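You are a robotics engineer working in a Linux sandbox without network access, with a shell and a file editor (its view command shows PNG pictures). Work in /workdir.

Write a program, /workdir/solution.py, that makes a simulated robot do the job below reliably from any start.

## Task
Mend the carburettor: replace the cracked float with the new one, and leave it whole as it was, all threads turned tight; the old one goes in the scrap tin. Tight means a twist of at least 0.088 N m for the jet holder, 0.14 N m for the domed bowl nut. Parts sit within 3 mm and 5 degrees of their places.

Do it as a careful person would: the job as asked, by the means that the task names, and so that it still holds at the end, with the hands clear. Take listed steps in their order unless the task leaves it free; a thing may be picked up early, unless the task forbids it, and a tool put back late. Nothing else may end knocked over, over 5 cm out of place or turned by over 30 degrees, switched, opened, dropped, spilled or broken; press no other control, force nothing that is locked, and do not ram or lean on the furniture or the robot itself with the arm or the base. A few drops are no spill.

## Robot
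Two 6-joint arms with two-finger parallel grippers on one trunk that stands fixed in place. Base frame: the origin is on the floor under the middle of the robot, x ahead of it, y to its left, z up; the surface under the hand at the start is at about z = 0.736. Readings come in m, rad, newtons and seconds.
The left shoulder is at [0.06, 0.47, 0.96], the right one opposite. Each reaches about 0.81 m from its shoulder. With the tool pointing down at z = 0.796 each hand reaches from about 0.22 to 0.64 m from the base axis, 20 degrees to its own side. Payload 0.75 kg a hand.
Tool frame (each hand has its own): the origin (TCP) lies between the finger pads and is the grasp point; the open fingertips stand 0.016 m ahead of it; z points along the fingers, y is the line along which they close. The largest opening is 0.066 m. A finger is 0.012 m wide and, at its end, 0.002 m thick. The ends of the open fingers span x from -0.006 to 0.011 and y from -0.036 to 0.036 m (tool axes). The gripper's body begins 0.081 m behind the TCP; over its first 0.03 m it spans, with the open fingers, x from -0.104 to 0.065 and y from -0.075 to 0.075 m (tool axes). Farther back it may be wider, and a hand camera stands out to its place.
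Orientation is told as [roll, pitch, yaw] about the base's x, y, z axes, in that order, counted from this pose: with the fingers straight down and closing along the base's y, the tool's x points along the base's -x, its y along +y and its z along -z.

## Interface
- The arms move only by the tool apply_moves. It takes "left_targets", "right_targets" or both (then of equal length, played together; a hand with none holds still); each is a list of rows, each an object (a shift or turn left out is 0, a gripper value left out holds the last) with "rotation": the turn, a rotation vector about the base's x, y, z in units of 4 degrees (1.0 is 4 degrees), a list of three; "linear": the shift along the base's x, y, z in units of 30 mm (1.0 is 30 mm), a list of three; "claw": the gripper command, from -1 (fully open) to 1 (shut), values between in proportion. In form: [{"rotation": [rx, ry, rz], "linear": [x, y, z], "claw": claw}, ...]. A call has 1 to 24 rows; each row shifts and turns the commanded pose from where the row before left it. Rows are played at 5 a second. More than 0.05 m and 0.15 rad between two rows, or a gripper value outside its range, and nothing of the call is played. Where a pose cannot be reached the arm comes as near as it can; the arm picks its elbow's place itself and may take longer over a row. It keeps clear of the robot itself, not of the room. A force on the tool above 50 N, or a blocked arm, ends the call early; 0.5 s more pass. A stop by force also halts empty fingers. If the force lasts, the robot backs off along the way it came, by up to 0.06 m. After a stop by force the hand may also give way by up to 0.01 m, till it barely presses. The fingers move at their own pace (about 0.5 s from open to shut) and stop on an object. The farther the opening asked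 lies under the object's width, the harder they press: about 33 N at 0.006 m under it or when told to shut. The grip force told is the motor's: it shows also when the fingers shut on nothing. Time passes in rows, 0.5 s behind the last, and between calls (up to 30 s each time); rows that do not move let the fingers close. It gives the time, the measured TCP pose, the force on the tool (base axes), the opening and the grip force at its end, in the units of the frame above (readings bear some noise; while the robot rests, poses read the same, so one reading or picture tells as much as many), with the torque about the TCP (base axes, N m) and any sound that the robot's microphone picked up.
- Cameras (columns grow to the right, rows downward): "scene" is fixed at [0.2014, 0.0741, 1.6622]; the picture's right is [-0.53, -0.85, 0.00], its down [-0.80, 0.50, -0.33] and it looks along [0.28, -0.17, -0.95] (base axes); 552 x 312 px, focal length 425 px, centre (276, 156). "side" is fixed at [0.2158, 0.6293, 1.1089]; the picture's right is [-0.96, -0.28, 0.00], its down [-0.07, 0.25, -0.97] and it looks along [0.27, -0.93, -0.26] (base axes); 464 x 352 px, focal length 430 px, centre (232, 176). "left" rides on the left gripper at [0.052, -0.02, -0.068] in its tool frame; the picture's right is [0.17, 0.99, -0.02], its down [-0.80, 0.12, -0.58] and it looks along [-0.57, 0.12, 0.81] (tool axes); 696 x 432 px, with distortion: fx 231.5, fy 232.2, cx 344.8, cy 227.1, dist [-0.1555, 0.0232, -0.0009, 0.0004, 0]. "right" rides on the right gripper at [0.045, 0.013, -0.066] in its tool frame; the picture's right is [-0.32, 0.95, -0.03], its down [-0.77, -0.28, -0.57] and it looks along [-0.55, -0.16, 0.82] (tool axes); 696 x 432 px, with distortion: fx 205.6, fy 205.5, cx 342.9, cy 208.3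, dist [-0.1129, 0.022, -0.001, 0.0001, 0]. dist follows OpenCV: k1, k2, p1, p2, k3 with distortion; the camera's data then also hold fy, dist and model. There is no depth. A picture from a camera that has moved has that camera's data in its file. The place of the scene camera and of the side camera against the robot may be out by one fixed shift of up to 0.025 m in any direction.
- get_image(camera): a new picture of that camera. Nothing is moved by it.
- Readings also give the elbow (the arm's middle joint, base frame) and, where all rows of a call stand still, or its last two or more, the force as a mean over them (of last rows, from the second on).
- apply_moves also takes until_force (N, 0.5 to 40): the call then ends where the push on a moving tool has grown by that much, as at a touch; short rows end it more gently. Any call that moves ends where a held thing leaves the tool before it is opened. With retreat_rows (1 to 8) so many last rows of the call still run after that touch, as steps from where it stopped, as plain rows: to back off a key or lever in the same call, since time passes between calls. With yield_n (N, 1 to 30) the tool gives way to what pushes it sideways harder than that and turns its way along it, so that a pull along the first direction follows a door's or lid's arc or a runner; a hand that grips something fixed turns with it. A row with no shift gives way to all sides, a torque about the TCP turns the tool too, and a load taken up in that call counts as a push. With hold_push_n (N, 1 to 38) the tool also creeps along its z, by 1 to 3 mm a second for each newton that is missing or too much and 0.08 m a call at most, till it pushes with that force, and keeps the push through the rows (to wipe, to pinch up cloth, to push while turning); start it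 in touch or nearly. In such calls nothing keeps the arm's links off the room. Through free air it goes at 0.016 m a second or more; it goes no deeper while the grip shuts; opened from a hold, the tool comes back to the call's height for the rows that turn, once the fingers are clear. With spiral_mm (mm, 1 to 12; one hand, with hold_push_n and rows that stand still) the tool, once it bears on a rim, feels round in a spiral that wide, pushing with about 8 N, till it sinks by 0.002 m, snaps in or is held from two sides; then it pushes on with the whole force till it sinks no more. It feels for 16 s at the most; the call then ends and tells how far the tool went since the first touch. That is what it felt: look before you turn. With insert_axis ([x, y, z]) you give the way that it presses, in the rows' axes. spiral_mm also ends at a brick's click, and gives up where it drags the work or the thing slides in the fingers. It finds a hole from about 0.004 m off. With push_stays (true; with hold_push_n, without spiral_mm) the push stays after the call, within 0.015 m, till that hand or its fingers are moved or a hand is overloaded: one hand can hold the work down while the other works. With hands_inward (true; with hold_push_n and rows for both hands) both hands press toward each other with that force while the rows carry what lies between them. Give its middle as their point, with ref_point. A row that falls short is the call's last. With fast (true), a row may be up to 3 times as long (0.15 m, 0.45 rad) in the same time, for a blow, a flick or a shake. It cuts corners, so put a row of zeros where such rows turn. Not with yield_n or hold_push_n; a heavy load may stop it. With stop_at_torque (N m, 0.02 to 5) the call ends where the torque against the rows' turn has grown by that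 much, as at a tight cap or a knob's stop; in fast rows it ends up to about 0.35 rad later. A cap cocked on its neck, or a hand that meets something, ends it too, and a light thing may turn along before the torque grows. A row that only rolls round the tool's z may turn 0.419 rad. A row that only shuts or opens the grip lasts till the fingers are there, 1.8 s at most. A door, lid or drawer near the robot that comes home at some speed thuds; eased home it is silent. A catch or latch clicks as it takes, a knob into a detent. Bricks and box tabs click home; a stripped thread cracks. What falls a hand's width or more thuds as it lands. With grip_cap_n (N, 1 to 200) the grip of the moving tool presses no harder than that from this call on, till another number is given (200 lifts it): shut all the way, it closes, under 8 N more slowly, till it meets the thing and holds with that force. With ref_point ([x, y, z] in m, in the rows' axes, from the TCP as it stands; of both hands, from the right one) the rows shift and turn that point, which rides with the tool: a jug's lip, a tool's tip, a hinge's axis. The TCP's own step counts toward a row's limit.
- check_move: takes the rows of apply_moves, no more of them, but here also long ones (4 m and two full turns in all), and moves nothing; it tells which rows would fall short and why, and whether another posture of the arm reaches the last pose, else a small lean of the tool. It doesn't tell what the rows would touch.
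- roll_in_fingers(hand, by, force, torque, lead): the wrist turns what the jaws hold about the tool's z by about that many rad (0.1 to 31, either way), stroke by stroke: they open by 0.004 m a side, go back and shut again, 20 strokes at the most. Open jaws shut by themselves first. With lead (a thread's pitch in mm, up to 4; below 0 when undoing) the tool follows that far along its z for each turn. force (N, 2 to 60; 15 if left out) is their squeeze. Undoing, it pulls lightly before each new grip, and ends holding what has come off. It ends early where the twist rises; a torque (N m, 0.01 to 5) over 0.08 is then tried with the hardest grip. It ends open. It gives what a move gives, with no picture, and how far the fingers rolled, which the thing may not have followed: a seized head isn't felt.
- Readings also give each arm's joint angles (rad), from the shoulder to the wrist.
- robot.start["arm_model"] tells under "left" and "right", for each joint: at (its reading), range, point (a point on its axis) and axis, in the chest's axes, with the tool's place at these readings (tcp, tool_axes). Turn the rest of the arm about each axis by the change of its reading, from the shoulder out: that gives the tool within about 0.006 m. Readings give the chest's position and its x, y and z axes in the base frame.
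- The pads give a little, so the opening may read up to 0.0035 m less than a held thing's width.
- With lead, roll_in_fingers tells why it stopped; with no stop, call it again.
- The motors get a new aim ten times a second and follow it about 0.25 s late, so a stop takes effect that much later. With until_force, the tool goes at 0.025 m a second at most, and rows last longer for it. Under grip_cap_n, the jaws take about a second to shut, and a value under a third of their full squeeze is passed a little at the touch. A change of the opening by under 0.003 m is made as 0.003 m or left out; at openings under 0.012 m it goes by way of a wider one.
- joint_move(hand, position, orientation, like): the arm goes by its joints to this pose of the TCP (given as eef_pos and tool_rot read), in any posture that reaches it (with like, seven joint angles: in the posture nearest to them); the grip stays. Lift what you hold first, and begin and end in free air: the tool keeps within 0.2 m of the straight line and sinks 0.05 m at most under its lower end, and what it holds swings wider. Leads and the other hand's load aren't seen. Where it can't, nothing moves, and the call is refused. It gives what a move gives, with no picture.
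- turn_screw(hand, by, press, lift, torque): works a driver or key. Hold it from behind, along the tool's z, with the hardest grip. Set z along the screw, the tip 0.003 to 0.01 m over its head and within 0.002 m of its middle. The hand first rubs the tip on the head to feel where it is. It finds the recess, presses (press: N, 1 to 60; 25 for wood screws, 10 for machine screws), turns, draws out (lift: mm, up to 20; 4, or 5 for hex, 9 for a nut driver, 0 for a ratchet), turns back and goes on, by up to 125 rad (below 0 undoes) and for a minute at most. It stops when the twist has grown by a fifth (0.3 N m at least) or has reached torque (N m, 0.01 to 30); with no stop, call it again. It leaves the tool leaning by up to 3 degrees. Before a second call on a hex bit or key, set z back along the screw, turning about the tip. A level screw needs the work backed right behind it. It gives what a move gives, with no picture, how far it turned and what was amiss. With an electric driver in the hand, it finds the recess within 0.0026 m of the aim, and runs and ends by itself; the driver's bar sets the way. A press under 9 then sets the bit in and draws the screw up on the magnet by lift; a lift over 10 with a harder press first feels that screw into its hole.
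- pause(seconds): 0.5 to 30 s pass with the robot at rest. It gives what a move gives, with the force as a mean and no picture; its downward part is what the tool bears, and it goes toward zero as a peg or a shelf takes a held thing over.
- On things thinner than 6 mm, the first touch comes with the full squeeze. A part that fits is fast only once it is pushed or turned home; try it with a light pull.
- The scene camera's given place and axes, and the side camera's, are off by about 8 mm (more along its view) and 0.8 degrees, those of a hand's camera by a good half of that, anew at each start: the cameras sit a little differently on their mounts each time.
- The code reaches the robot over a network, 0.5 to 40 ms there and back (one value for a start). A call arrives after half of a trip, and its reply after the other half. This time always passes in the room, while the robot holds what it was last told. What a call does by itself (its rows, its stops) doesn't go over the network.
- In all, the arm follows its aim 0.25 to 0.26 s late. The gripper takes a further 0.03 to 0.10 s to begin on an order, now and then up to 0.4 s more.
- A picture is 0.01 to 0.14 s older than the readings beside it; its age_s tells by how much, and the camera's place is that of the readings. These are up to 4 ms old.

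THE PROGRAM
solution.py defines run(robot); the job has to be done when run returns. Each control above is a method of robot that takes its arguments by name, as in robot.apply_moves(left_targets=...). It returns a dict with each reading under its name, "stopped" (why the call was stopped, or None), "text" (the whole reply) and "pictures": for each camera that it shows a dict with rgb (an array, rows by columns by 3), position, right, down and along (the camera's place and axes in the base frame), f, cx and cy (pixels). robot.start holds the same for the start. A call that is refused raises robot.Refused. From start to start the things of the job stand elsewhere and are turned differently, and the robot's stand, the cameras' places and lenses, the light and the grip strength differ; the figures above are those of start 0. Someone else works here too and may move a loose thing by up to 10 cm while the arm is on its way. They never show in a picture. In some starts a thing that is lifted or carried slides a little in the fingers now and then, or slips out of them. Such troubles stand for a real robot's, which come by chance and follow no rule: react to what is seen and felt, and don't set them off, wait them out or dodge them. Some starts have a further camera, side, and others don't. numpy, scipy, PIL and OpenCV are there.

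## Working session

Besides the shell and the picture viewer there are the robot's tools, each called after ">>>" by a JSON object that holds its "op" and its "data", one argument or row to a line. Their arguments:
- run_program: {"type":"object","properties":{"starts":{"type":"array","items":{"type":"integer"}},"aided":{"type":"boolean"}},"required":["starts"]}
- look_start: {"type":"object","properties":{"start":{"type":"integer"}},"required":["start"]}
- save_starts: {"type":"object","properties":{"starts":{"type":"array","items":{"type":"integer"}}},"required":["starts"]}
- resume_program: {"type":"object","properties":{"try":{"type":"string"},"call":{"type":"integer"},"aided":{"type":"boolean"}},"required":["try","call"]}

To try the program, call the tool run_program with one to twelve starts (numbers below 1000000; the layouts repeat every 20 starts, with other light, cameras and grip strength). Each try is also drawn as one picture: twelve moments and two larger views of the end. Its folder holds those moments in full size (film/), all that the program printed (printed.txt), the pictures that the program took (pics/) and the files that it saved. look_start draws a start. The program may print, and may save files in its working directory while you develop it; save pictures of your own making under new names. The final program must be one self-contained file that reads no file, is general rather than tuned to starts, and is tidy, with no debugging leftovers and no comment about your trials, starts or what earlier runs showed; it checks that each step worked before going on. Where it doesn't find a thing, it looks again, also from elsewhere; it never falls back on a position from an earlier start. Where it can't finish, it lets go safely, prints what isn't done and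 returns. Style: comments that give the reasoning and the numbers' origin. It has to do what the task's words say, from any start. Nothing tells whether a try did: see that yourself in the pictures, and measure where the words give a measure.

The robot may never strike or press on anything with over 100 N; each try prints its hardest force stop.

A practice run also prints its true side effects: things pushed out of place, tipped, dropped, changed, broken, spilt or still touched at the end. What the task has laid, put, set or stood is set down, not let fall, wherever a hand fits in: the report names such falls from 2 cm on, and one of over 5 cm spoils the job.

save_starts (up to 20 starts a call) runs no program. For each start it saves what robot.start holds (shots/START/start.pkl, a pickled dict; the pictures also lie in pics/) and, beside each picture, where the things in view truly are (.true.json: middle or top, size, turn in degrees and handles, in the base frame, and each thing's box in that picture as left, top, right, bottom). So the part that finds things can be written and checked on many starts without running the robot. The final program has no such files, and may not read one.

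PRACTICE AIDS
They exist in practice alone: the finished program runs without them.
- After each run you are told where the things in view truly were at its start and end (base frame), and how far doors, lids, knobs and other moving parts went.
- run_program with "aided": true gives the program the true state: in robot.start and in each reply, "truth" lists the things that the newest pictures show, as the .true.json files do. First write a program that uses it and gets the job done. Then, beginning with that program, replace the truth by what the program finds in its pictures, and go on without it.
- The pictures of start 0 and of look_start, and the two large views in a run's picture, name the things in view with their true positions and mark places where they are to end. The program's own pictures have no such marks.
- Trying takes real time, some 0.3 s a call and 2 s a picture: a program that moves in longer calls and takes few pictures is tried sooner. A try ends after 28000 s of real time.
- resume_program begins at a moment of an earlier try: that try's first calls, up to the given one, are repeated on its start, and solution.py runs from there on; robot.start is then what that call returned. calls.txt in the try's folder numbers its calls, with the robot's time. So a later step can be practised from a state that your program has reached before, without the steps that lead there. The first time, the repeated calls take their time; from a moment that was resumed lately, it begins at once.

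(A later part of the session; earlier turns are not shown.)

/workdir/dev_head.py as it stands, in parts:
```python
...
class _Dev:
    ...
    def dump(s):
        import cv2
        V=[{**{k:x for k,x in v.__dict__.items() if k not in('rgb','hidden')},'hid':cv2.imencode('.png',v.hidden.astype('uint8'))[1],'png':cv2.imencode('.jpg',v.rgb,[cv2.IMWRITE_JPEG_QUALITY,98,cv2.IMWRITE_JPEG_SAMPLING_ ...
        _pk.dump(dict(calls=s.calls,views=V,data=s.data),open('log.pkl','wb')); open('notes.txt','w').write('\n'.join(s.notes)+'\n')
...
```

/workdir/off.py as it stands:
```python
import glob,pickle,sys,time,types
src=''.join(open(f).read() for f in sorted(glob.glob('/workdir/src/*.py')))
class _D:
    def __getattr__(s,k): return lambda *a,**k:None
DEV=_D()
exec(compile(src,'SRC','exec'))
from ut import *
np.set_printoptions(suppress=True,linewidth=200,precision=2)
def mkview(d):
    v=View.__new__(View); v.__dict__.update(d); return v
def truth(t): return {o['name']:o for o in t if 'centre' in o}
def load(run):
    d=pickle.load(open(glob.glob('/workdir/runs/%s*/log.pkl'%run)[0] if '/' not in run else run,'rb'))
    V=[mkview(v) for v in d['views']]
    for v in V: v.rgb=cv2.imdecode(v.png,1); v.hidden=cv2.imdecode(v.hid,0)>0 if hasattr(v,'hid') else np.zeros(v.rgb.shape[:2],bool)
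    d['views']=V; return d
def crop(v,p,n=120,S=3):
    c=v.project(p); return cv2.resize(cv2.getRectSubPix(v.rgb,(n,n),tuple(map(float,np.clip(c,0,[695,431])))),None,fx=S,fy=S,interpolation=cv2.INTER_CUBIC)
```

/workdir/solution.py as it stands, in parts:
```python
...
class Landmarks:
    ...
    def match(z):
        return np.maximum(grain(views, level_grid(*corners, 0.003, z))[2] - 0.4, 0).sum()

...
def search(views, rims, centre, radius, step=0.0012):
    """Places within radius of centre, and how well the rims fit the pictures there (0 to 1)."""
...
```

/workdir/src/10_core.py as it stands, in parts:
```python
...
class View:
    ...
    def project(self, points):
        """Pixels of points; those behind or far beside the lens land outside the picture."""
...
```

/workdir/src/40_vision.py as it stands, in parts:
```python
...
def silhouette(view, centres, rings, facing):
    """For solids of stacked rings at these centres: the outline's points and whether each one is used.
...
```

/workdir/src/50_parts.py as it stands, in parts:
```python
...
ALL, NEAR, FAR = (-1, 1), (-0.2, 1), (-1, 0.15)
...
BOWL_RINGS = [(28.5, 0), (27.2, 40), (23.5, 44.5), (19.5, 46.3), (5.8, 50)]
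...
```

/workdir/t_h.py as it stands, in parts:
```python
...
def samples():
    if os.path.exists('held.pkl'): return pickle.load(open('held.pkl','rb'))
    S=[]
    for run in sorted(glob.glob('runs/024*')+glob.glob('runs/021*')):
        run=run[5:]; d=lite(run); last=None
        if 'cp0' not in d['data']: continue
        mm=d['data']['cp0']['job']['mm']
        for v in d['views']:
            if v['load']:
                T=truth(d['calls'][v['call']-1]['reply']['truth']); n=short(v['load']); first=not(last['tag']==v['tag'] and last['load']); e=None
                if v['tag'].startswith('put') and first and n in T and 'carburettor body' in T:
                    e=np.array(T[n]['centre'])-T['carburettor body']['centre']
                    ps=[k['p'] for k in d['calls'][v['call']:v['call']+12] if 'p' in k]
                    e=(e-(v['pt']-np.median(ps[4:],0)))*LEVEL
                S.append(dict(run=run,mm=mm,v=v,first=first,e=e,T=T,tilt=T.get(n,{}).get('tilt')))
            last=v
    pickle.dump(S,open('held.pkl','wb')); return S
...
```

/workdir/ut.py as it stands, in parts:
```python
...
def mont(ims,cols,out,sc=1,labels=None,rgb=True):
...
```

```bash
cd /workdir && awk '/CP 7/{f=1} f' runs/029_start218/notes.txt | grep -v -E "route|seen|released|fallen|pre-grip|touched" | sed -E 's/rettor body/B/; s/ tNone//g' | cut -c1-150 | head -190
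```

```text
1455 CP 7
1455 body [ 0.06 -0.41 -0.24] 0.9306 0.8827
1455 == pick baffle
1513 gripped [-0.1 0.4 5.9] w14.0 F0 
1514      T ttor body [329, 3, 800] y-82 t0 fle plate [435, 174, 736] y-60 t0
1520 == put baffle
1527 in hand [-0.01  0.32 -0.  ] 0.89 [-0.31 -0.   19.9 ]
1528      T ttor body [329, 3, 800] y-82 t0 fle plate [328, 4, 892] y-82 t0
1584 contact [0. 0. 0.] [0.2 -0.9 7.8] w14.0 F15 
1585      T ttor body [329, 3, 800] y-82 t0 fle plate [329, 2, 845] y-81 t0
1620 contact [-0.4  0.8  0. ] [0.8 0.1 14.3] w14.0 F14 
1621      T ttor body [330, 2, 800] y-82 t0 fle plate [330, 3, 851] y-82 t0
1650 contact [-0.8  1.2  0. ] [-0.2 0.7 7.9] w14.0 F12 
1651      T ttor body [329, 3, 800] y-82 t0 fle plate [328, 4, 845] y-81 t0
1678 contact [-1.6  2.   0. ] [-1.2 1.3 8.1] w14.0 F7 
1679      T ttor body [327, 5, 800] y-82 t0 fle plate [327, 4, 845] y-82 t0
1720 contact [ 1.6 -2.   0. ] [1.4 -2.8 7.5] w14.0 F6 
1721      T ttor body [330, 1, 800] y-82 t0 fle plate [330, 1, 845] y-82 t0
1761 contact [-1.6 -0.8  0. ] [-1.1 -1.7 13.7] w14.0 F9 
1762      T ttor body [327, 2, 800] y-82 t0 fle plate [328, 2, 851] y-82 t0
1791 contact [ 2.4 -0.8  0. ] [2.5 -0.8 14.3] w14.0 F6 
1792      T ttor body [328, 2, 800] y-82 t0 fle plate [331, 2, 851] y-81 t0
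1838 contact [0.4 2.4 0. ] [1.5 1.4 14.4] w14.0 F9 
1839      T ttor body [329, 4, 800] y-82 t0 fle plate [330, 5, 851] y-82 t0
1845 MISHAP the baffle did not go over the stud [340.08  12.77 850.19]
1846      T ttor body [329, 4, 800] y-82 t0 fle plate [328, 6, 854] y-82 t1
1867 drawn True [0.0 -0.1 1.1] w14.0 F-2 
1868      T ttor body [328, 4, 800] y-82 t0 fle plate [329, 3, 884] y-82 t0
1868 == set baffle
1876      T ttor body [328, 4, 800] y-82 t0 fle plate [432, 171, 757] y-60 t0
1897 down [1.0 -0.8 -0.5] w14.0 F8 
1910      T ttor body [328, 4, 800] y-82 t0 fle plate [433, 170, 735] y-60 t0
1956 body [-0.45  1.09 -0.4 ] 0.9191 0.9012
1956 == pick baffle
2022 MISHAP the fingers did not get round the baffle [441.98 176.34 735.33]
2023      T ttor body [328, 4, 800] y-82 t0 fle plate [434, 168, 735] y-61 t0
2082 body [0.03 0.07 0.13] 0.918 0.9012
2082 == pick baffle
2160 gripped [1.8 -1.4 5.1] w14.0 F0 
2161      T ttor body [328, 4, 800] y-82 t0 fle plate [434, 167, 735] y-61 t0
2167 == put baffle
2178 in hand [-0.08  0.32  0.  ] 0.9247 [ 2.38  0.   19.05]
2179      T ttor body [328, 4, 800] y-82 t0 fle plate [329, 5, 888] y-81 t1
2236 contact [0. 0. 0.] [0.7 -0.6 -0.8] w14.0 F8 
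2237      T ttor body [328, 4, 800] y-82 t0 fle plate [329, 4, 837] y-82 t0
2265 inspect 0 0.8394
2265 CP 8
2265 body [ 0.03 -0.04  0.3 ] 0.923 0.9012
2265 == pick jet holder
2323 gripped [0.1 0.2 3.0] w15.2 F0 
2324      T ttor body [328, 4, 800] y-82 t0 et holder [313, 193, 735] y121 t0
2329 == put jet holder
2335      T ttor body [328, 4, 800] y-82 t0 et holder [329, 4, 892] y-120 t1
2398 contact [0. 0. 0.] [0.4 -0.2 -0.8] w15.2 F13 
2399      T ttor body [329, 5, 800] y-83 t0 et holder [329, 5, 849] y-122 t0
2421 done up 0.8593 [ 0.03 -0.01  0.    0.  ] [-0.3 2.4 2.2] w15.2 F-1 
2437 regrip [-0.9 -1.4 -0.2] w15.2 F0 
2462 done up 1.687 [ 0.05  0.01 -0.01  0.02] [0.4 6.3 5.2] w15.2 F4 
2464 strayed 6.155
2491 body [-3.39  8.66 -0.09] 0.9474 0.9259
2501 body [-0.15  0.    0.09] 0.9278 0.9085
2552 regrip [0.2 -1.3 0.8] w15.2 F0 
2572 done up 2.515 [-0.01  0.02 -0.02 -0.04] [0.1 0.5 5.4] w15.2 F6 
2580 regrip [-0.5 -0.7 1.8] w15.2 F1 
2626 done up 3.361 [ 0.    0.    0.02 -0.01] [-0.3 1.8 5.6] w15.2 F0 
2638 regrip [-0.7 0.2 0.6] w15.2 F1 
2670 snug 3.874 [0.02 0.   0.01 0.07] [-1.0 4.1 3.6] w15.2 F8 
2673 strayed 4.25
2702 body [-1.16  3.22 -0.2 ] 0.9392 0.9012
2755 regrip [-0.1 -0.8 -1.0] w15.2 F0 
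2763 twists [0.12 0.13 0.11 0.19 0.24 0.22]
2763 tight [0.5 1.4 2.4] w15.2 F7 
2768      T ttor body [324, 16, 800] y-86 t0 et holder [324, 16, 845] y-84 t0
2798 inspect 0 0.8383
2798 CP 9
2798 body [-0.22  0.52 -0.06] 0.8996 0.9012
2798 == pick bowl
2889 gripped [1.6 0.7 14.6] w53.0 F1 
2890      T ttor body [324, 16, 800] y-86 t0 loat bowl [436, 353, 754] y-40 t0
2895 == put bowl
2901 in hand [ 0.83 -0.32 -0.  ] 0.9766 [ 1.34 -0.   28.64]
2902      T ttor body [324, 16, 800] y-86 t0 loat bowl [324, 16, 908] y-83 t0
2977 contact [0. 0. 0.] [0.5 -0.0 19.2] w53.0 F9 
2978      T ttor body [325, 15, 800] y-86 t0 loat bowl [325, 14, 852] y-83 t0
3014 contact [-0.8  1.2  0. ] [0.2 0.4 2.0] w53.0 F14 
3015      T ttor body [325, 15, 800] y-86 t0 loat bowl [325, 15, 835] y-83 t0
3047 inspect 0 0.8429
3047 CP 10
3047 body [-0.03 -2.41 -4.78] 0.9227 0.8608
3047 == pick washer
3084 miss [-0.74 -0.13  0.  ]
3085 gripped [1.9 -1.0 -0.2] w17.9 F0 
3086      T ttor body [325, 15, 800] y-86 t0 re washer [413, 241, 732] y-55 t0
3093 == put washer
3099 in hand [0.1  0.13 0.  ] 0.7692 [ 2.1  -0.   13.81]
3100      T ttor body [325, 15, 800] y-86 t0 re washer [325, 14, 886] y-82 t1
3130 contact [0. 0. 0.] [1.1 0.5 0.0] w17.9 F13 
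3131      T ttor body [325, 15, 800] y-86 t0 re washer [325, 14, 859] y-81 t0
3157 inspect 0 1
3157 CP 11
3157 body [ 0.9   1.07 -0.05] 0.9685 1
3157 == pick domed nut
3224 gripped [-0.4 0.0 3.1] w12.9 F2 
3225      T ttor body [325, 15, 800] y-86 t0  bowl nut [373, 192, 738] y-78 t0
3229 == put domed nut
3235      T ttor body [325, 15, 800] y-86 t0  bowl nut [325, 16, 891] y53 t0
3261 contact [0. 0. 0.] [0.3 0.3 1.8] w12.5 F14 
3262      T ttor body [325, 15, 800] y-86 t0  bowl nut [325, 15, 875] y58 t0
3278 done up 0.859 [-0.02 -0.02  0.    0.01] [-0.4 0.2 7.1] w12.5 F-4 
3278 MISHAP the domed nut did not take its thread [336.09  21.79 868.79]
3279      T ttor body [325, 15, 800] y-86 t0  bowl nut [325, 15, 874] y112 t0
3289 drawn False [-0.6 1.3 -10.5] w12.5 F-13 
3290      T ttor body [324, 16, 800] y-86 t0  bowl nut [324, 16, 874] y112 t0
3317 inspect 0 0.6847
3383 body [-0.04  0.77  0.53] 0.6502 0.5833
3383 == take domed nut
3414 flats [14.4 14.  12.9] 0.1311
3427 regrip [-0.2 -0.0 0.4] w12.1 F-0 
3432 undone 0.9083 [-0.9 1.4 9.3] w12.1 F10 
3444 regrip [-0.0 1.1 0.9] w12.5 F3 
3448 undone 1.741 [-0.2 -0.4 11.5] w12.5 F-0 
3459 regrip [-0.8 0.7 0.0] w12.5 F1 
3462 undone 2.574 [-0.5 0.7 8.6] w12.5 F0 
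3470 regrip [0.7 -0.1 1.1] w12.5 F3 
3473 undone 3.408 [0.2 -0.4 9.4] w12.5 F3 
3495 regrip [-0.5 0.4 -0.6] w12.5 F0 
3498 undone 4.241 [-0.2 0.4 9.1] w12.5 F0 
3504 regrip [-0.4 0.1 -0.1] w12.5 F1 
3507 undone 5.074 [-0.1 1.3 8.3] w12.5 F6 
3514 regrip [-0.4 0.9 0.6] w12.5 F0 
3517 undone 5.908 [-0.5 1.2 9.1] w12.5 F1 
3530 regrip [0.1 0.5 1.1] w12.5 F0 
3533 undone 6.741 [-0.1 0.4 9.9] w12.5 F0 
3535      T ttor body [325, 17, 800] y-86 t0  bowl nut [325, 17, 875] y21 t0
3545 drawn True [-0.3 0.5 0.8] w12.5 F-1 
3546      T ttor body [325, 17, 800] y-86 t0  bowl nut [324, 17, 888] y21 t0
3546 == put domed nut
3549      T ttor body [325, 17, 800] y-86 t0  bowl nut [325, 16, 895] y1 t0
3572 contact [0. 0. 0.] [0.1 -0.1 -0.6] w12.5 F8 
3573      T ttor body [325, 17, 800] y-86 t0  bowl nut [325, 17, 875] y1 t0
3594 done up 0.859 [ 0.   -0.01  0.01  0.  ] [-0.2 1.5 4.3] w12.5 F-2 
3619 regrip [-0.2 -1.5 -0.9] w12.5 F7 
3647 done up 1.687 [0.01 0.01 0.01 0.02] [-3.0 4.3 5.6] w12.5 F0 
3648 strayed 5.227
3671 body [-5.63  5.96  2.13] 0.703 0.6736
3683 body [0.27 0.03 1.76] 0.6764 0.6597
3724 regrip [-0.1 1.3 0.5] w12.5 F-0 
3743 done up 2.532 [ 0.04  0.02 -0.03  0.01] [-2.7 2.4 6.1] w12.5 F0 
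3744 strayed 3.58
3769 body [-1.37  1.65  1.35] 0.6807 0.6111
3800 regrip [-0.2 -1.2 -1.4] w12.5 F5 
3815 done up 3.359 [-0.01  0.02  0.01  0.  ] [-1.2 2.1 3.5] w12.5 F-1 
3823 regrip [-1.3 -1.2 2.5] w12.5 F0 
3849 done up 4.193 [-0.02 -0.01  0.    0.01] [1.0 1.7 6.8] w12.5 F4 
3862 regrip [-1.9 -1.7 1.1] w12.5 F0 
3915 done up 5.04 [0.   0.01 0.03 0.  ] [-1.6 5.8 3.9] w12.1 F7 
3916 strayed 6.091
3944 body [-6.62  8.93  2.12] 0.7929 0.7639
3958 body [-0.05 -0.05  1.85] 0.7396 0.6528
3994 regrip [0.5 0.1 -0.1] w13.7 F4 
4034 done up 5.864 [-0.01  0.05  0.01 -0.01] [-2.0 1.9 2.2] w13.3 F0 
4043 regrip [-0.3 0.4 1.0] w13.3 F0 
4084 done up 6.711 [0.02 0.01 0.   0.03] [-0.8 1.7 2.8] w12.9 F1 
4093 regrip [-0.7 -0.2 0.9] w12.9 F-0 
4140 snug 7.446 [0.08 0.09 0.14 0.2 ] [-0.9 2.5 2.9] w12.5 F10 
4151 regrip [0.0 0.3 0.5] w12.5 F-0 
4155 twists [0.27 0.27 0.29]
4155 tight [0.9 2.2 3.3] w12.5 F7 
4157      T ttor body [311, 34, 800] y-100 t0  bowl nut [311, 34, 868] y-155 t0
4179 inspect 0 0.8438
4182 END 0
```

```bash
cd /workdir && diff <(sed -n '/def screw_down/,/def tighten/p' src_v4/60_job.py) <(sed -n '/def screw_down/,/def tighten/p' src/60_job.py); sed -n '/def screw_down/,/def tighten/p' runs/025_start101/solution.py; cat > t_b.py <<'E'
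import glob,re,sys,numpy as np
# body displacement per step
for f in sorted(glob.glob('runs/%s_*/notes.txt'%sys.argv[1])):
    cp=-1;B={};st=0;tw=0
    for l in open(f):
        m=re.match(r'\s*\d+ CP (\d+)',l)
        if m: cp=int(m.group(1))
        m=re.search(r'body \[(-?\d+), (-?\d+), \d+\] y(-?\d+)',l)
        if m: B.setdefault(-1,np.array(list(map(int,m.groups())))); B[cp]=np.array(list(map(int,m.groups())))
        st+='strayed' in l; tw+='twists' in l
    k=sorted(B)
    if len(k)<3: continue
    print(f[5:17],' '.join('%d:%d,%d'%(b,*(B[b]-B[a])[:2]) for a,b in zip(k,k[1:]) if np.abs(B[b]-B[a])[:2].max()>2),'| total',B[k[-1]]-B[-1],'strayed',st,'tightenings',tw)
E
python3 t_b.py '02[459]'
```

```text
5,6c5
<             arm.bear(5)
<             snug = False
---
>             snug, eased = False, None
7a7,9
>                 if eased is None or norm((arm.p - eased) * LEVEL) > 0.002:
>                     arm.bear(5)                             # gripping off centre, the hand has to circle the stud
>                     eased = arm.p
22c24
<             self.regrip(arm, part, -1, part.squeeze)
---
>             self.regrip(arm, part, -1, part.squeeze, PAD_MIDDLE / 2 * (turns > part.turns - 1))
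    def screw_down(self, arm, part):
        """Run the nut down its thread, in short steps near the end, till the twist rises; then tighten it."""
        turns, twists, start = 0.0, [], self.seat(part)[2] + part.turns * PITCH
        while turns < part.turns + 3:
            arm.bear(5)
            snug = False
            while arm.aim[5] < ROLL_END - 0.2 and not snug:
                step = min(0.4 if turns < part.turns - 1.5 else 0.14, ROLL_END - 0.1 - arm.aim[5])
                arm.roll(step)
                turns += step / (2 * np.pi)
                twists.append(arm.moment[2])
                idle = np.median(twists)                    # what the wrist's own friction reads
                snug = len(twists) > 4 and twists[-1] > idle + 0.06 and arm.twist() > idle + 0.05
            DEV.st(arm, self.seat(part), "snug" if snug else "done up", turns, np.array(twists[-4:]) - idle)  #dev
            if arm.load and part.name == "domed nut" and arm.p[2] > start + 0.0014:
                raise Mishap("the domed nut did not take its thread")
            part.place, part.on = self.seat(part) + UP * max(part.turns - turns, 0) * PITCH, "stud"
            arm.carry(None)
            arm.bear(1)
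            if snug and self.tighten(arm, part, idle):
                return self.rise(arm, part)
            self.regrip(arm, part, -1, part.squeeze)
        raise Mishap("the %s does not get tight" % part.name)

    def tighten(self, arm, part, idle):
024_start100 8:-3,-4 11:1,-5 | total [ -2  -7 -16] strayed 0 tightenings 2
024_start101 8:4,-7 | total [  4  -7 -11] strayed 0 tightenings 1
024_start102  | total [0 0 0] strayed 0 tightenings 0
024_start104 8:-2,-3 | total [-5 -5 -7] strayed 0 tightenings 2
024_start106 7:6,7 11:0,-3 | total [ 3  1 -9] strayed 0 tightenings 3
024_start107  | total [ -2   2 -10] strayed 0 tightenings 2
024_start109  | total [ 1  0 -3] strayed 0 tightenings 1
024_start110  | total [-1  0  0] strayed 0 tightenings 2
024_start112 6:1,7 7:-3,3 | total [-3 12 -5] strayed 0 tightenings 1
024_start113 3:4,-1 | total [ 4 -2  4] strayed 0 tightenings 0
024_start117 8:5,12 | total [ 6 13 -1] strayed 0 tightenings 0
024_start119  | total [ 1 -2 -4] strayed 0 tightenings 2
025_start101  | total [0 0 0] strayed 0 tightenings 0
025_start102  | total [ 0 -2 -3] strayed 0 tightenings 2
025_start112 8:7,5 | total [  6   6 -13] strayed 0 tightenings 2
025_start113  | total [-1  0 -1] strayed 0 tightenings 2
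029_start200  | total [ 0 -2 -1] strayed 0 tightenings 2
029_start201 1:-2,-3 8:-6,-7 11:-5,-8 | total [-14 -19  -7] strayed 2 tightenings 2
029_start203 8:-5,3 11:-11,3 | total [-17   7 -15] strayed 3 tightenings 2
029_start205 8:0,-6 11:1,-3 | total [  3  -6 -11] strayed 1 tightenings 2
029_start208  | total [-1  4  1] strayed 0 tightenings 2
029_start209  | total [0 0 0] strayed 0 tightenings 0
029_start211  | total [ 0 -2 -1] strayed 0 tightenings 2
029_start214 6:3,3 8:-4,6 9:3,-5 | total [2 7 5] strayed 1 tightenings 2
029_start216 8:-3,-9 | total [ -4 -11  -7] strayed 1 tightenings 2
029_start217  | total [-1  3 -4] strayed 0 tightenings 2
029_start218 8:-4,12 11:-14,19 | total [-17  32 -14] strayed 5 tightenings 2
```

```bash
cd /workdir && cat > t_c.py <<'E'
import glob,re,sys,collections
R=collections.defaultdict(list)
for f in sorted(glob.glob('runs/%s_*/notes.txt'%sys.argv[1])):
    for l in open(f):
        m=re.match(r'\s*\d+ == put (.*)',l)
        if m: cur=[]; R[m.group(1)].append((f[6:8]+f[14:-10],cur))
        m=re.match(r'\s*\d+ contact \[.*?\] \[(\S+) (\S+) (\S+)\]',l)
        if m: cur.append(round(float(m.group(3))))
for k,v in R.items():
    print(k,len(v),'first try',sum(len(c)==1 and c[0]<3 for r,c in v),' '.join('%s%s'%(r,str(c).replace(' ','')) for r,c in v if len(c)!=1 or c[0]>=3))
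E
python3 t_c.py '02[459]'
```

```text
new float 29 first try 12 24100[] 24101[] 24101[] 24102[] 24104[] 24106[] 24107[] 24109[] 24110[] 24112[] 24112[] 24112[] 24117[] 24119[] 29203[21,2] 29208[20,1] 29214[20,9,1]
baffle 33 first try 13 24100[] 24100[] 24101[] 24102[] 24104[] 24106[] 24106[] 24106[] 24106[] 24106[] 24107[] 24109[] 24109[] 24110[] 24112[] 24117[] 24119[] 25101[] 29203[8,-1] 29218[8,14,8,8,8,14,14,14]
jet holder 25 first try 14 24100[] 24101[] 24104[] 24106[] 24106[] 24107[] 24109[] 24110[] 24112[] 24117[] 24119[]
bowl 23 first try 5 24100[] 24104[] 24106[] 24107[] 24109[] 24110[] 24112[] 24119[] 25113[7,0] 29200[8,1] 29201[9,2] 29205[9,3,3,3,3,3] 29208[7,9,1] 29214[19,20,20,8,9,8,7,8] 29214[7,7,6,6,7,6,6,8] 29214[20,20,7,8,1] 29216[7,1] 29218[19,2]
washer 22 first try 10 24100[] 24104[] 24106[] 24107[] 24109[] 24110[] 24112[] 24119[] 25113[] 29200[11,0] 29203[10,0] 29216[11,0]
domed nut 21 first try 14 24100[] 24100[] 24104[] 24106[] 24107[] 24110[] 24119[]
```

```bash
cd /workdir && cat > t_c2.py <<'E'
import glob,re,sys,pickle,numpy as np
np.set_printoptions(suppress=True,precision=1,linewidth=200)
name=sys.argv[1]; key={'bowl':'float bowl','baffle':'baffle','new float':'new float','washer':'washer','domed nut':'bowl nut','jet holder':'jet holder'}[name]
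for run in sys.argv[2:]:
    d=pickle.load(open('runs/%s/log.pkl'%run,'rb')); C=d['calls']; tag=''; print(run)
    for l in open('runs/%s/notes.txt'%run):
        m=re.match(r'\s*\d+ == (.*)',l)
        if m: tag=m.group(1)
        if tag=='put '+name and ' in hand ' in l: print(l.strip())
        m=re.match(r'\s*(\d+) contact (.*)',l)
        if m and tag=='put '+name:
            c=int(m.group(1)); T={o['name']:o for o in C[c]['reply']['truth'] if 'centre' in o}
            b=[o for n,o in T.items() if n.endswith('body')][0]; p=[o for n,o in T.items() if key in n][0]; R=C[c-1]['R']
            rel=(np.array(p['centre'])-b['centre'])*1e3
            print('  ',c,m.group(2),'| true rel',rel,'tool',(rel*[1,1,0]@R)[:2],'tilt',p.get('tilt'),'body',np.array(b['centre'][:2])*1e3,'lean %.0f'%np.degrees(np.arccos(-R[2,2])))
E
python3 t_c2.py bowl 029_start200 029_start201 029_start205 029_start208 029_start211 029_start214 029_start216 029_start217 029_start218 029_start203
```

```text
029_start200
2343 in hand [0.18 1.12 0.  ] 1 [ 0.74 -0.   28.81]
   2404 [ 0. -0.  0.] [0.3 0.2 7.5] w56.2 F11  | true rel [ 1.  1. 43.] tool [-1.4 -0.1] tilt 0 body [418. -60.] lean 0
   2448 [-0.8 -1.2  0. ] [-0.4 -1.2 1.2] w56.2 F6  | true rel [ 0.  0. 37.] tool [0. 0.] tilt 0 body [418. -60.] lean 0
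029_start201
2437 in hand [ 0.17  1.41 -0.  ] 0.9326 [ 0.55  0.   29.27]
   2495 [ 0. -0.  0.] [0.8 0.1 8.9] w55.8 F13  | true rel [ 1.  1. 44.] tool [-1.4 -0.1] tilt 1 body [426. -61.] lean 0
   2538 [-0.8 -0.8  0. ] [0.2 0.3 2.2] w55.8 F12  | true rel [ 0.  1. 37.] tool [-0.7  0.7] tilt 0 body [426. -61.] lean 1
029_start205
2028 in hand [ 0.5   1.58 -0.01] 1 [ 2.78  0.   29.97]
   2084 [ 0. -0.  0.] [0.2 0.2 9.4] w53.8 F12  | true rel [ 1.  1. 43.] tool [-1.4 -0.3] tilt 0 body [318. -81.] lean 0
   2129 [-0.8 -1.2  0. ] [-0.0 -0.3 3.3] w53.8 F6  | true rel [ 0.  0. 37.] tool [0. 0.] tilt 0 body [318. -81.] lean 0
   2172 [-1.2 -1.6  0. ] [-1.4 -1.7 3.3] w53.8 F6  | true rel [-1. -1. 37.] tool [1.4 0.3] tilt 0 body [318. -81.] lean 0
   2203 [1.2 1.6 0. ] [1.8 2.4 3.1] w53.8 F14  | true rel [ 0.  1. 37.] tool [-0.8  0.6] tilt 0 body [320. -79.] lean 0
   2245 [-0.4  2.   0. ] [0.2 2.2 3.2] w53.8 F11  | true rel [-1.  1. 37.] tool [-0.3  1.4] tilt 0 body [320. -79.] lean 0
   2269 [2.  0.4 0. ] [2.6 1.5 3.0] w53.8 F8  | true rel [ 1.  0. 37.] tool [-0.6 -0.8] tilt 0 body [320. -79.] lean 0
029_start208
2273 in hand [-0.3   0.16 -0.  ] 0.8948 [ 2.33 -0.   30.64]
   2334 [ 0. -0.  0.] [-0.3 -0.1 7.2] w55.0 F8  | true rel [ 0. -1. 43.] tool [-0.8 -0.6] tilt 1 body [371.  13.] lean 0
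   2367 [ 1.2 -1.2  0. ] [1.5 -1.4 9.1] w55.0 F9  | true rel [ 1. -2. 45.] tool [-2.2 -0.3] tilt 4 body [371.  13.] lean 0
   2397 [-0.8  1.6  0. ] [-0.2 0.8 0.9] w55.0 F10  | true rel [ 0.  0. 37.] tool [0. 0.] tilt 0 body [371.  13.] lean 0
029_start211
2237 in hand [-0.75  1.3  -0.01] 0.9955 [ 2.71  0.   29.5 ]
   2326 [0. 0. 0.] [0.9 0.6 0.8] w55.1 F12  | true rel [ 1.  1. 36.] tool [-1.4 -0.2] tilt 0 body [383. -23.] lean 0
029_start214
2052 in hand [ 0.8  -0.51 -0.  ] 0.9978 [ 1.24  0.   29.84]
   2099 [ 0. -0.  0.] [1.0 -0.8 19.4] w55.5 F15  | true rel [ 3. -3. 56.] tool [-4.2  0.5] tilt 1 body [372.  79.] lean 1
   2133 [-0.4  0.4  0. ] [-0.4 0.1 19.6] w55.5 F8  | true rel [ 2. -2. 56.] tool [-2.8  0.3] tilt 1 body [372.  79.] lean 0
   2182 [-1.2  1.6  0. ] [-0.1 0.7 19.5] w55.2 F12  | true rel [ 2. -1. 56.] tool [-2.   0.9] tilt 1 body [372.  79.] lean 1
   2217 [-1.6  2.   0. ] [-0.8 1.3 7.6] w55.2 F10  | true rel [ 1. -1. 44.] tool [-1.4  0.2] tilt 1 body [372.  79.] lean 0
   2257 [-0.4 -2.   0. ] [0.5 -4.0 9.3] w55.2 F12  | true rel [ 1. -3. 45.] tool [-3.  -1.1] tilt 3 body [373.  77.] lean 1
   2296 [-0.8 -1.6  0. ] [-0.3 -1.8 8.4] w55.2 F11  | true rel [ 0. -2. 45.] tool [-1.6 -1.2] tilt 4 body [373.  78.] lean 0
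   2342 [1.6 1.2 0. ] [0.5 -0.4 6.9] w54.9 F13  | true rel [ 1. -1. 44.] tool [-1.4  0.2] tilt 2 body [373.  78.] lean 0
   2393 [ 2.  -2.4  0. ] [2.3 -2.8 8.4] w54.9 F7  | true rel [ 1. -1. 45.] tool [-1.4  0.2] tilt 4 body [374.  76.] lean 1
2641 in hand [-0.61 -0.21 -0.  ] 0.9975 [ 2.04  0.   29.74]
   2718 [ 0. -0.  0.] [0.1 0.5 6.6] w54.9 F9  | true rel [ 1. -1. 44.] tool [-1.4  0.2] tilt 0 body [374.  76.] lean 0
   2759 [ 0.8 -1.2  0. ] [1.3 -0.8 7.4] w54.9 F16  | true rel [ 2. -1. 44.] tool [-2.   0.9] tilt 2 body [374.  75.] lean 0
   2800 [-1.6  1.2  0. ] [-1.4 1.4 6.3] w54.9 F7  | true rel [-1.  1. 43.] tool [ 1.4 -0.2] tilt 0 body [374.  75.] lean 0
   2840 [-0.8 -1.2  0. ] [-0.0 -0.4 6.4] w54.9 F13  | true rel [ 0. -1. 44.] tool [-0.8 -0.6] tilt 0 body [374.  75.] lean 0
   2871 [ 0.4 -2.4  0. ] [0.3 -1.3 7.1] w54.9 F6  | true rel [ 1. -2. 43.] tool [-2.2 -0.5] tilt 1 body [374.  75.] lean 0
   2915 [-2.  -0.4  0. ] [-1.0 -0.2 6.3] w54.9 F16  | true rel [-1. -1. 43.] tool [-0.2 -1.4] tilt 0 body [374.  75.] lean 0
   2960 [0.4 2.4 0. ] [0.8 1.3 6.2] w54.9 F14  | true rel [ 1.  1. 43.] tool [0.2 1.4] tilt 0 body [374.  75.] lean 0
   2997 [ 1.6 -2.8  0. ] [2.4 -2.7 7.6] w54.9 F13  | true rel [ 2. -2. 44.] tool [-2.8  0.3] tilt 2 body [375.  74.] lean 0
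3243 in hand [ 0.2  -0.42  0.  ] 1 [ 2.33  0.   30.76]
   3296 [ 0. -0.  0.] [1.5 -1.6 19.5] w54.9 F13  | true rel [ 3. -4. 56.] tool [-5.  -0.1] tilt 0 body [375.  75.] lean 0
   3334 [ 0. -0.  0.] [0.2 0.3 19.6] w54.9 F9  | true rel [ 1. -2. 56.] tool [-2.2 -0.5] tilt 0 body [375.  75.] lean 0
   3379 [-1.2  1.2  0. ] [-1.2 0.7 6.8] w54.9 F7  | true rel [ 0. -1. 43.] tool [-0.8 -0.6] tilt 0 body [375.  75.] lean 0
   3431 [-0.4 -1.2  0. ] [0.2 -1.7 8.2] w54.9 F11  | true rel [ 0. -2. 44.] tool [-1.6 -1.2] tilt 1 body [376.  73.] lean 0
   3483 [-0.4  2.4  0. ] [-0.6 1.8 1.0] w54.9 F9  | true rel [ 1.  1. 38.] tool [0.2 1.4] tilt 0 body [375.  74.] lean 1
029_start216
2218 in hand [ 0.42  1.23 -0.01] 1 [ 0.17  0.   29.39]
   2305 [ 0. -0.  0.] [0.5 0.3 7.4] w55.5 F11  | true rel [ 1.  2. 43.] tool [-2.2  0.3] tilt 1 body [354. -70.] lean 0
   2349 [-0.8 -0.8  0. ] [0.1 -0.2 1.2] w55.5 F10  | true rel [ 1.  1. 37.] tool [-1.4 -0.2] tilt 0 body [354. -70.] lean 0
029_start217
2123 in hand [ 0.47  0.41 -0.  ] 0.9094 [ 2.44 -0.   29.29]
   2177 [0. 0. 0.] [-0.4 0.4 0.0] w52.2 F8  | true rel [ 0.  0. 35.] tool [0. 0.] tilt 0 body [312. 142.] lean 0
029_start218
2901 in hand [ 0.83 -0.32 -0.  ] 0.9766 [ 1.34 -0.   28.64]
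   2977 [0. 0. 0.] [0.5 -0.0 19.2] w53.0 F9  | true rel [ 0. -1. 52.] tool [-0.9 -0.5] tilt 0 body [325.  15.] lean 0
   3014 [-0.8  1.2  0. ] [0.2 0.4 2.0] w53.0 F14  | true rel [ 0.  0. 35.] tool [0. 0.] tilt 0 body [325.  15.] lean 0
029_start203
2264 in hand [-0.44  0.61 -0.  ] 0.9016 [ 2.23  0.   30.09]
   2327 [ 0. -0.  0.] [0.7 -0.2 -0.1] w56.5 F10  | true rel [ 0.  0. 38.] tool [0. 0.] tilt 0 body [321.  33.] lean 0
```

```bash
cd /workdir && cat > mkds2.py <<'E'
import pickle,glob,re
out=[]
for f in sorted(glob.glob('runs/02[459]_*/notes.txt')):
    try: d=pickle.load(open(f[:-9]+'log.pkl','rb'))
    except Exception: continue
    V={v['call']:v for v in d['views']}; C=d['calls']
    tag='';cp=None
    for l in open(f):
        m=re.match(r'\s*\d+ CP (\d+)',l)
        if m: cp=int(m.group(1))
        m=re.match(r'\s*\d+ == (.*)',l)
        if m: tag=m.group(1)
        m=re.match(r'\s*(\d+) (in hand|contact) (.*)',l)
        if m and tag.startswith('put'):
            c=int(m.group(1))+(m.group(2)=='contact'); S=d['data']['cp%d'%cp]; S={**S,'job':{k:v for k,v in S['job'].items() if k not in('room','spots','leaflet')},'arms':None}
            out.append(dict(run=f[5:-10],tag=tag,kind=m.group(2),line=m.group(3),view=V[c],S=S,truth=C[c-1]['reply'].get('truth')))
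pickle.dump(out,open('ds_hand.pkl','wb')); print(len(out))
E
python3 mkds2.py; cat > t_h2.py <<'E'
from off import *
D=pickle.load(open('ds_hand.pkl','rb'))
def view_of(e):
    v=mkview(e['view']); v.rgb=cv2.imdecode(v.png,1); v.hidden=cv2.imdecode(v.hid,0)>0; return v
if __name__=='__main__':
    ims=[];lab=[];got=set()
    for e in D:
        if e['tag']!='put bowl' or (e['run'],e['kind']) in got or e['run'][-3:] not in('200','205','214'): continue
        got.add((e['run'],e['kind'])); v=view_of(e); mm=e['S']['job']['mm']; im=v.rgb.copy()
        for rings in (BOWL_RINGS,[(3.3,50)]):
            pts,_=silhouette(v,v.pt[None],np.array(rings)*mm,ALL)
            for q in v.project(pts[0])[::2]: cv2.circle(im,tuple(int(x*16) for x in q),12,(0,255,0),-1,cv2.LINE_AA,4)
        ims.append(im); lab.append(e['run']+' '+e['kind'])
    mont(ims,2,'o.png',labels=lab)
E
python3 t_h2.py
```

```text
286
```

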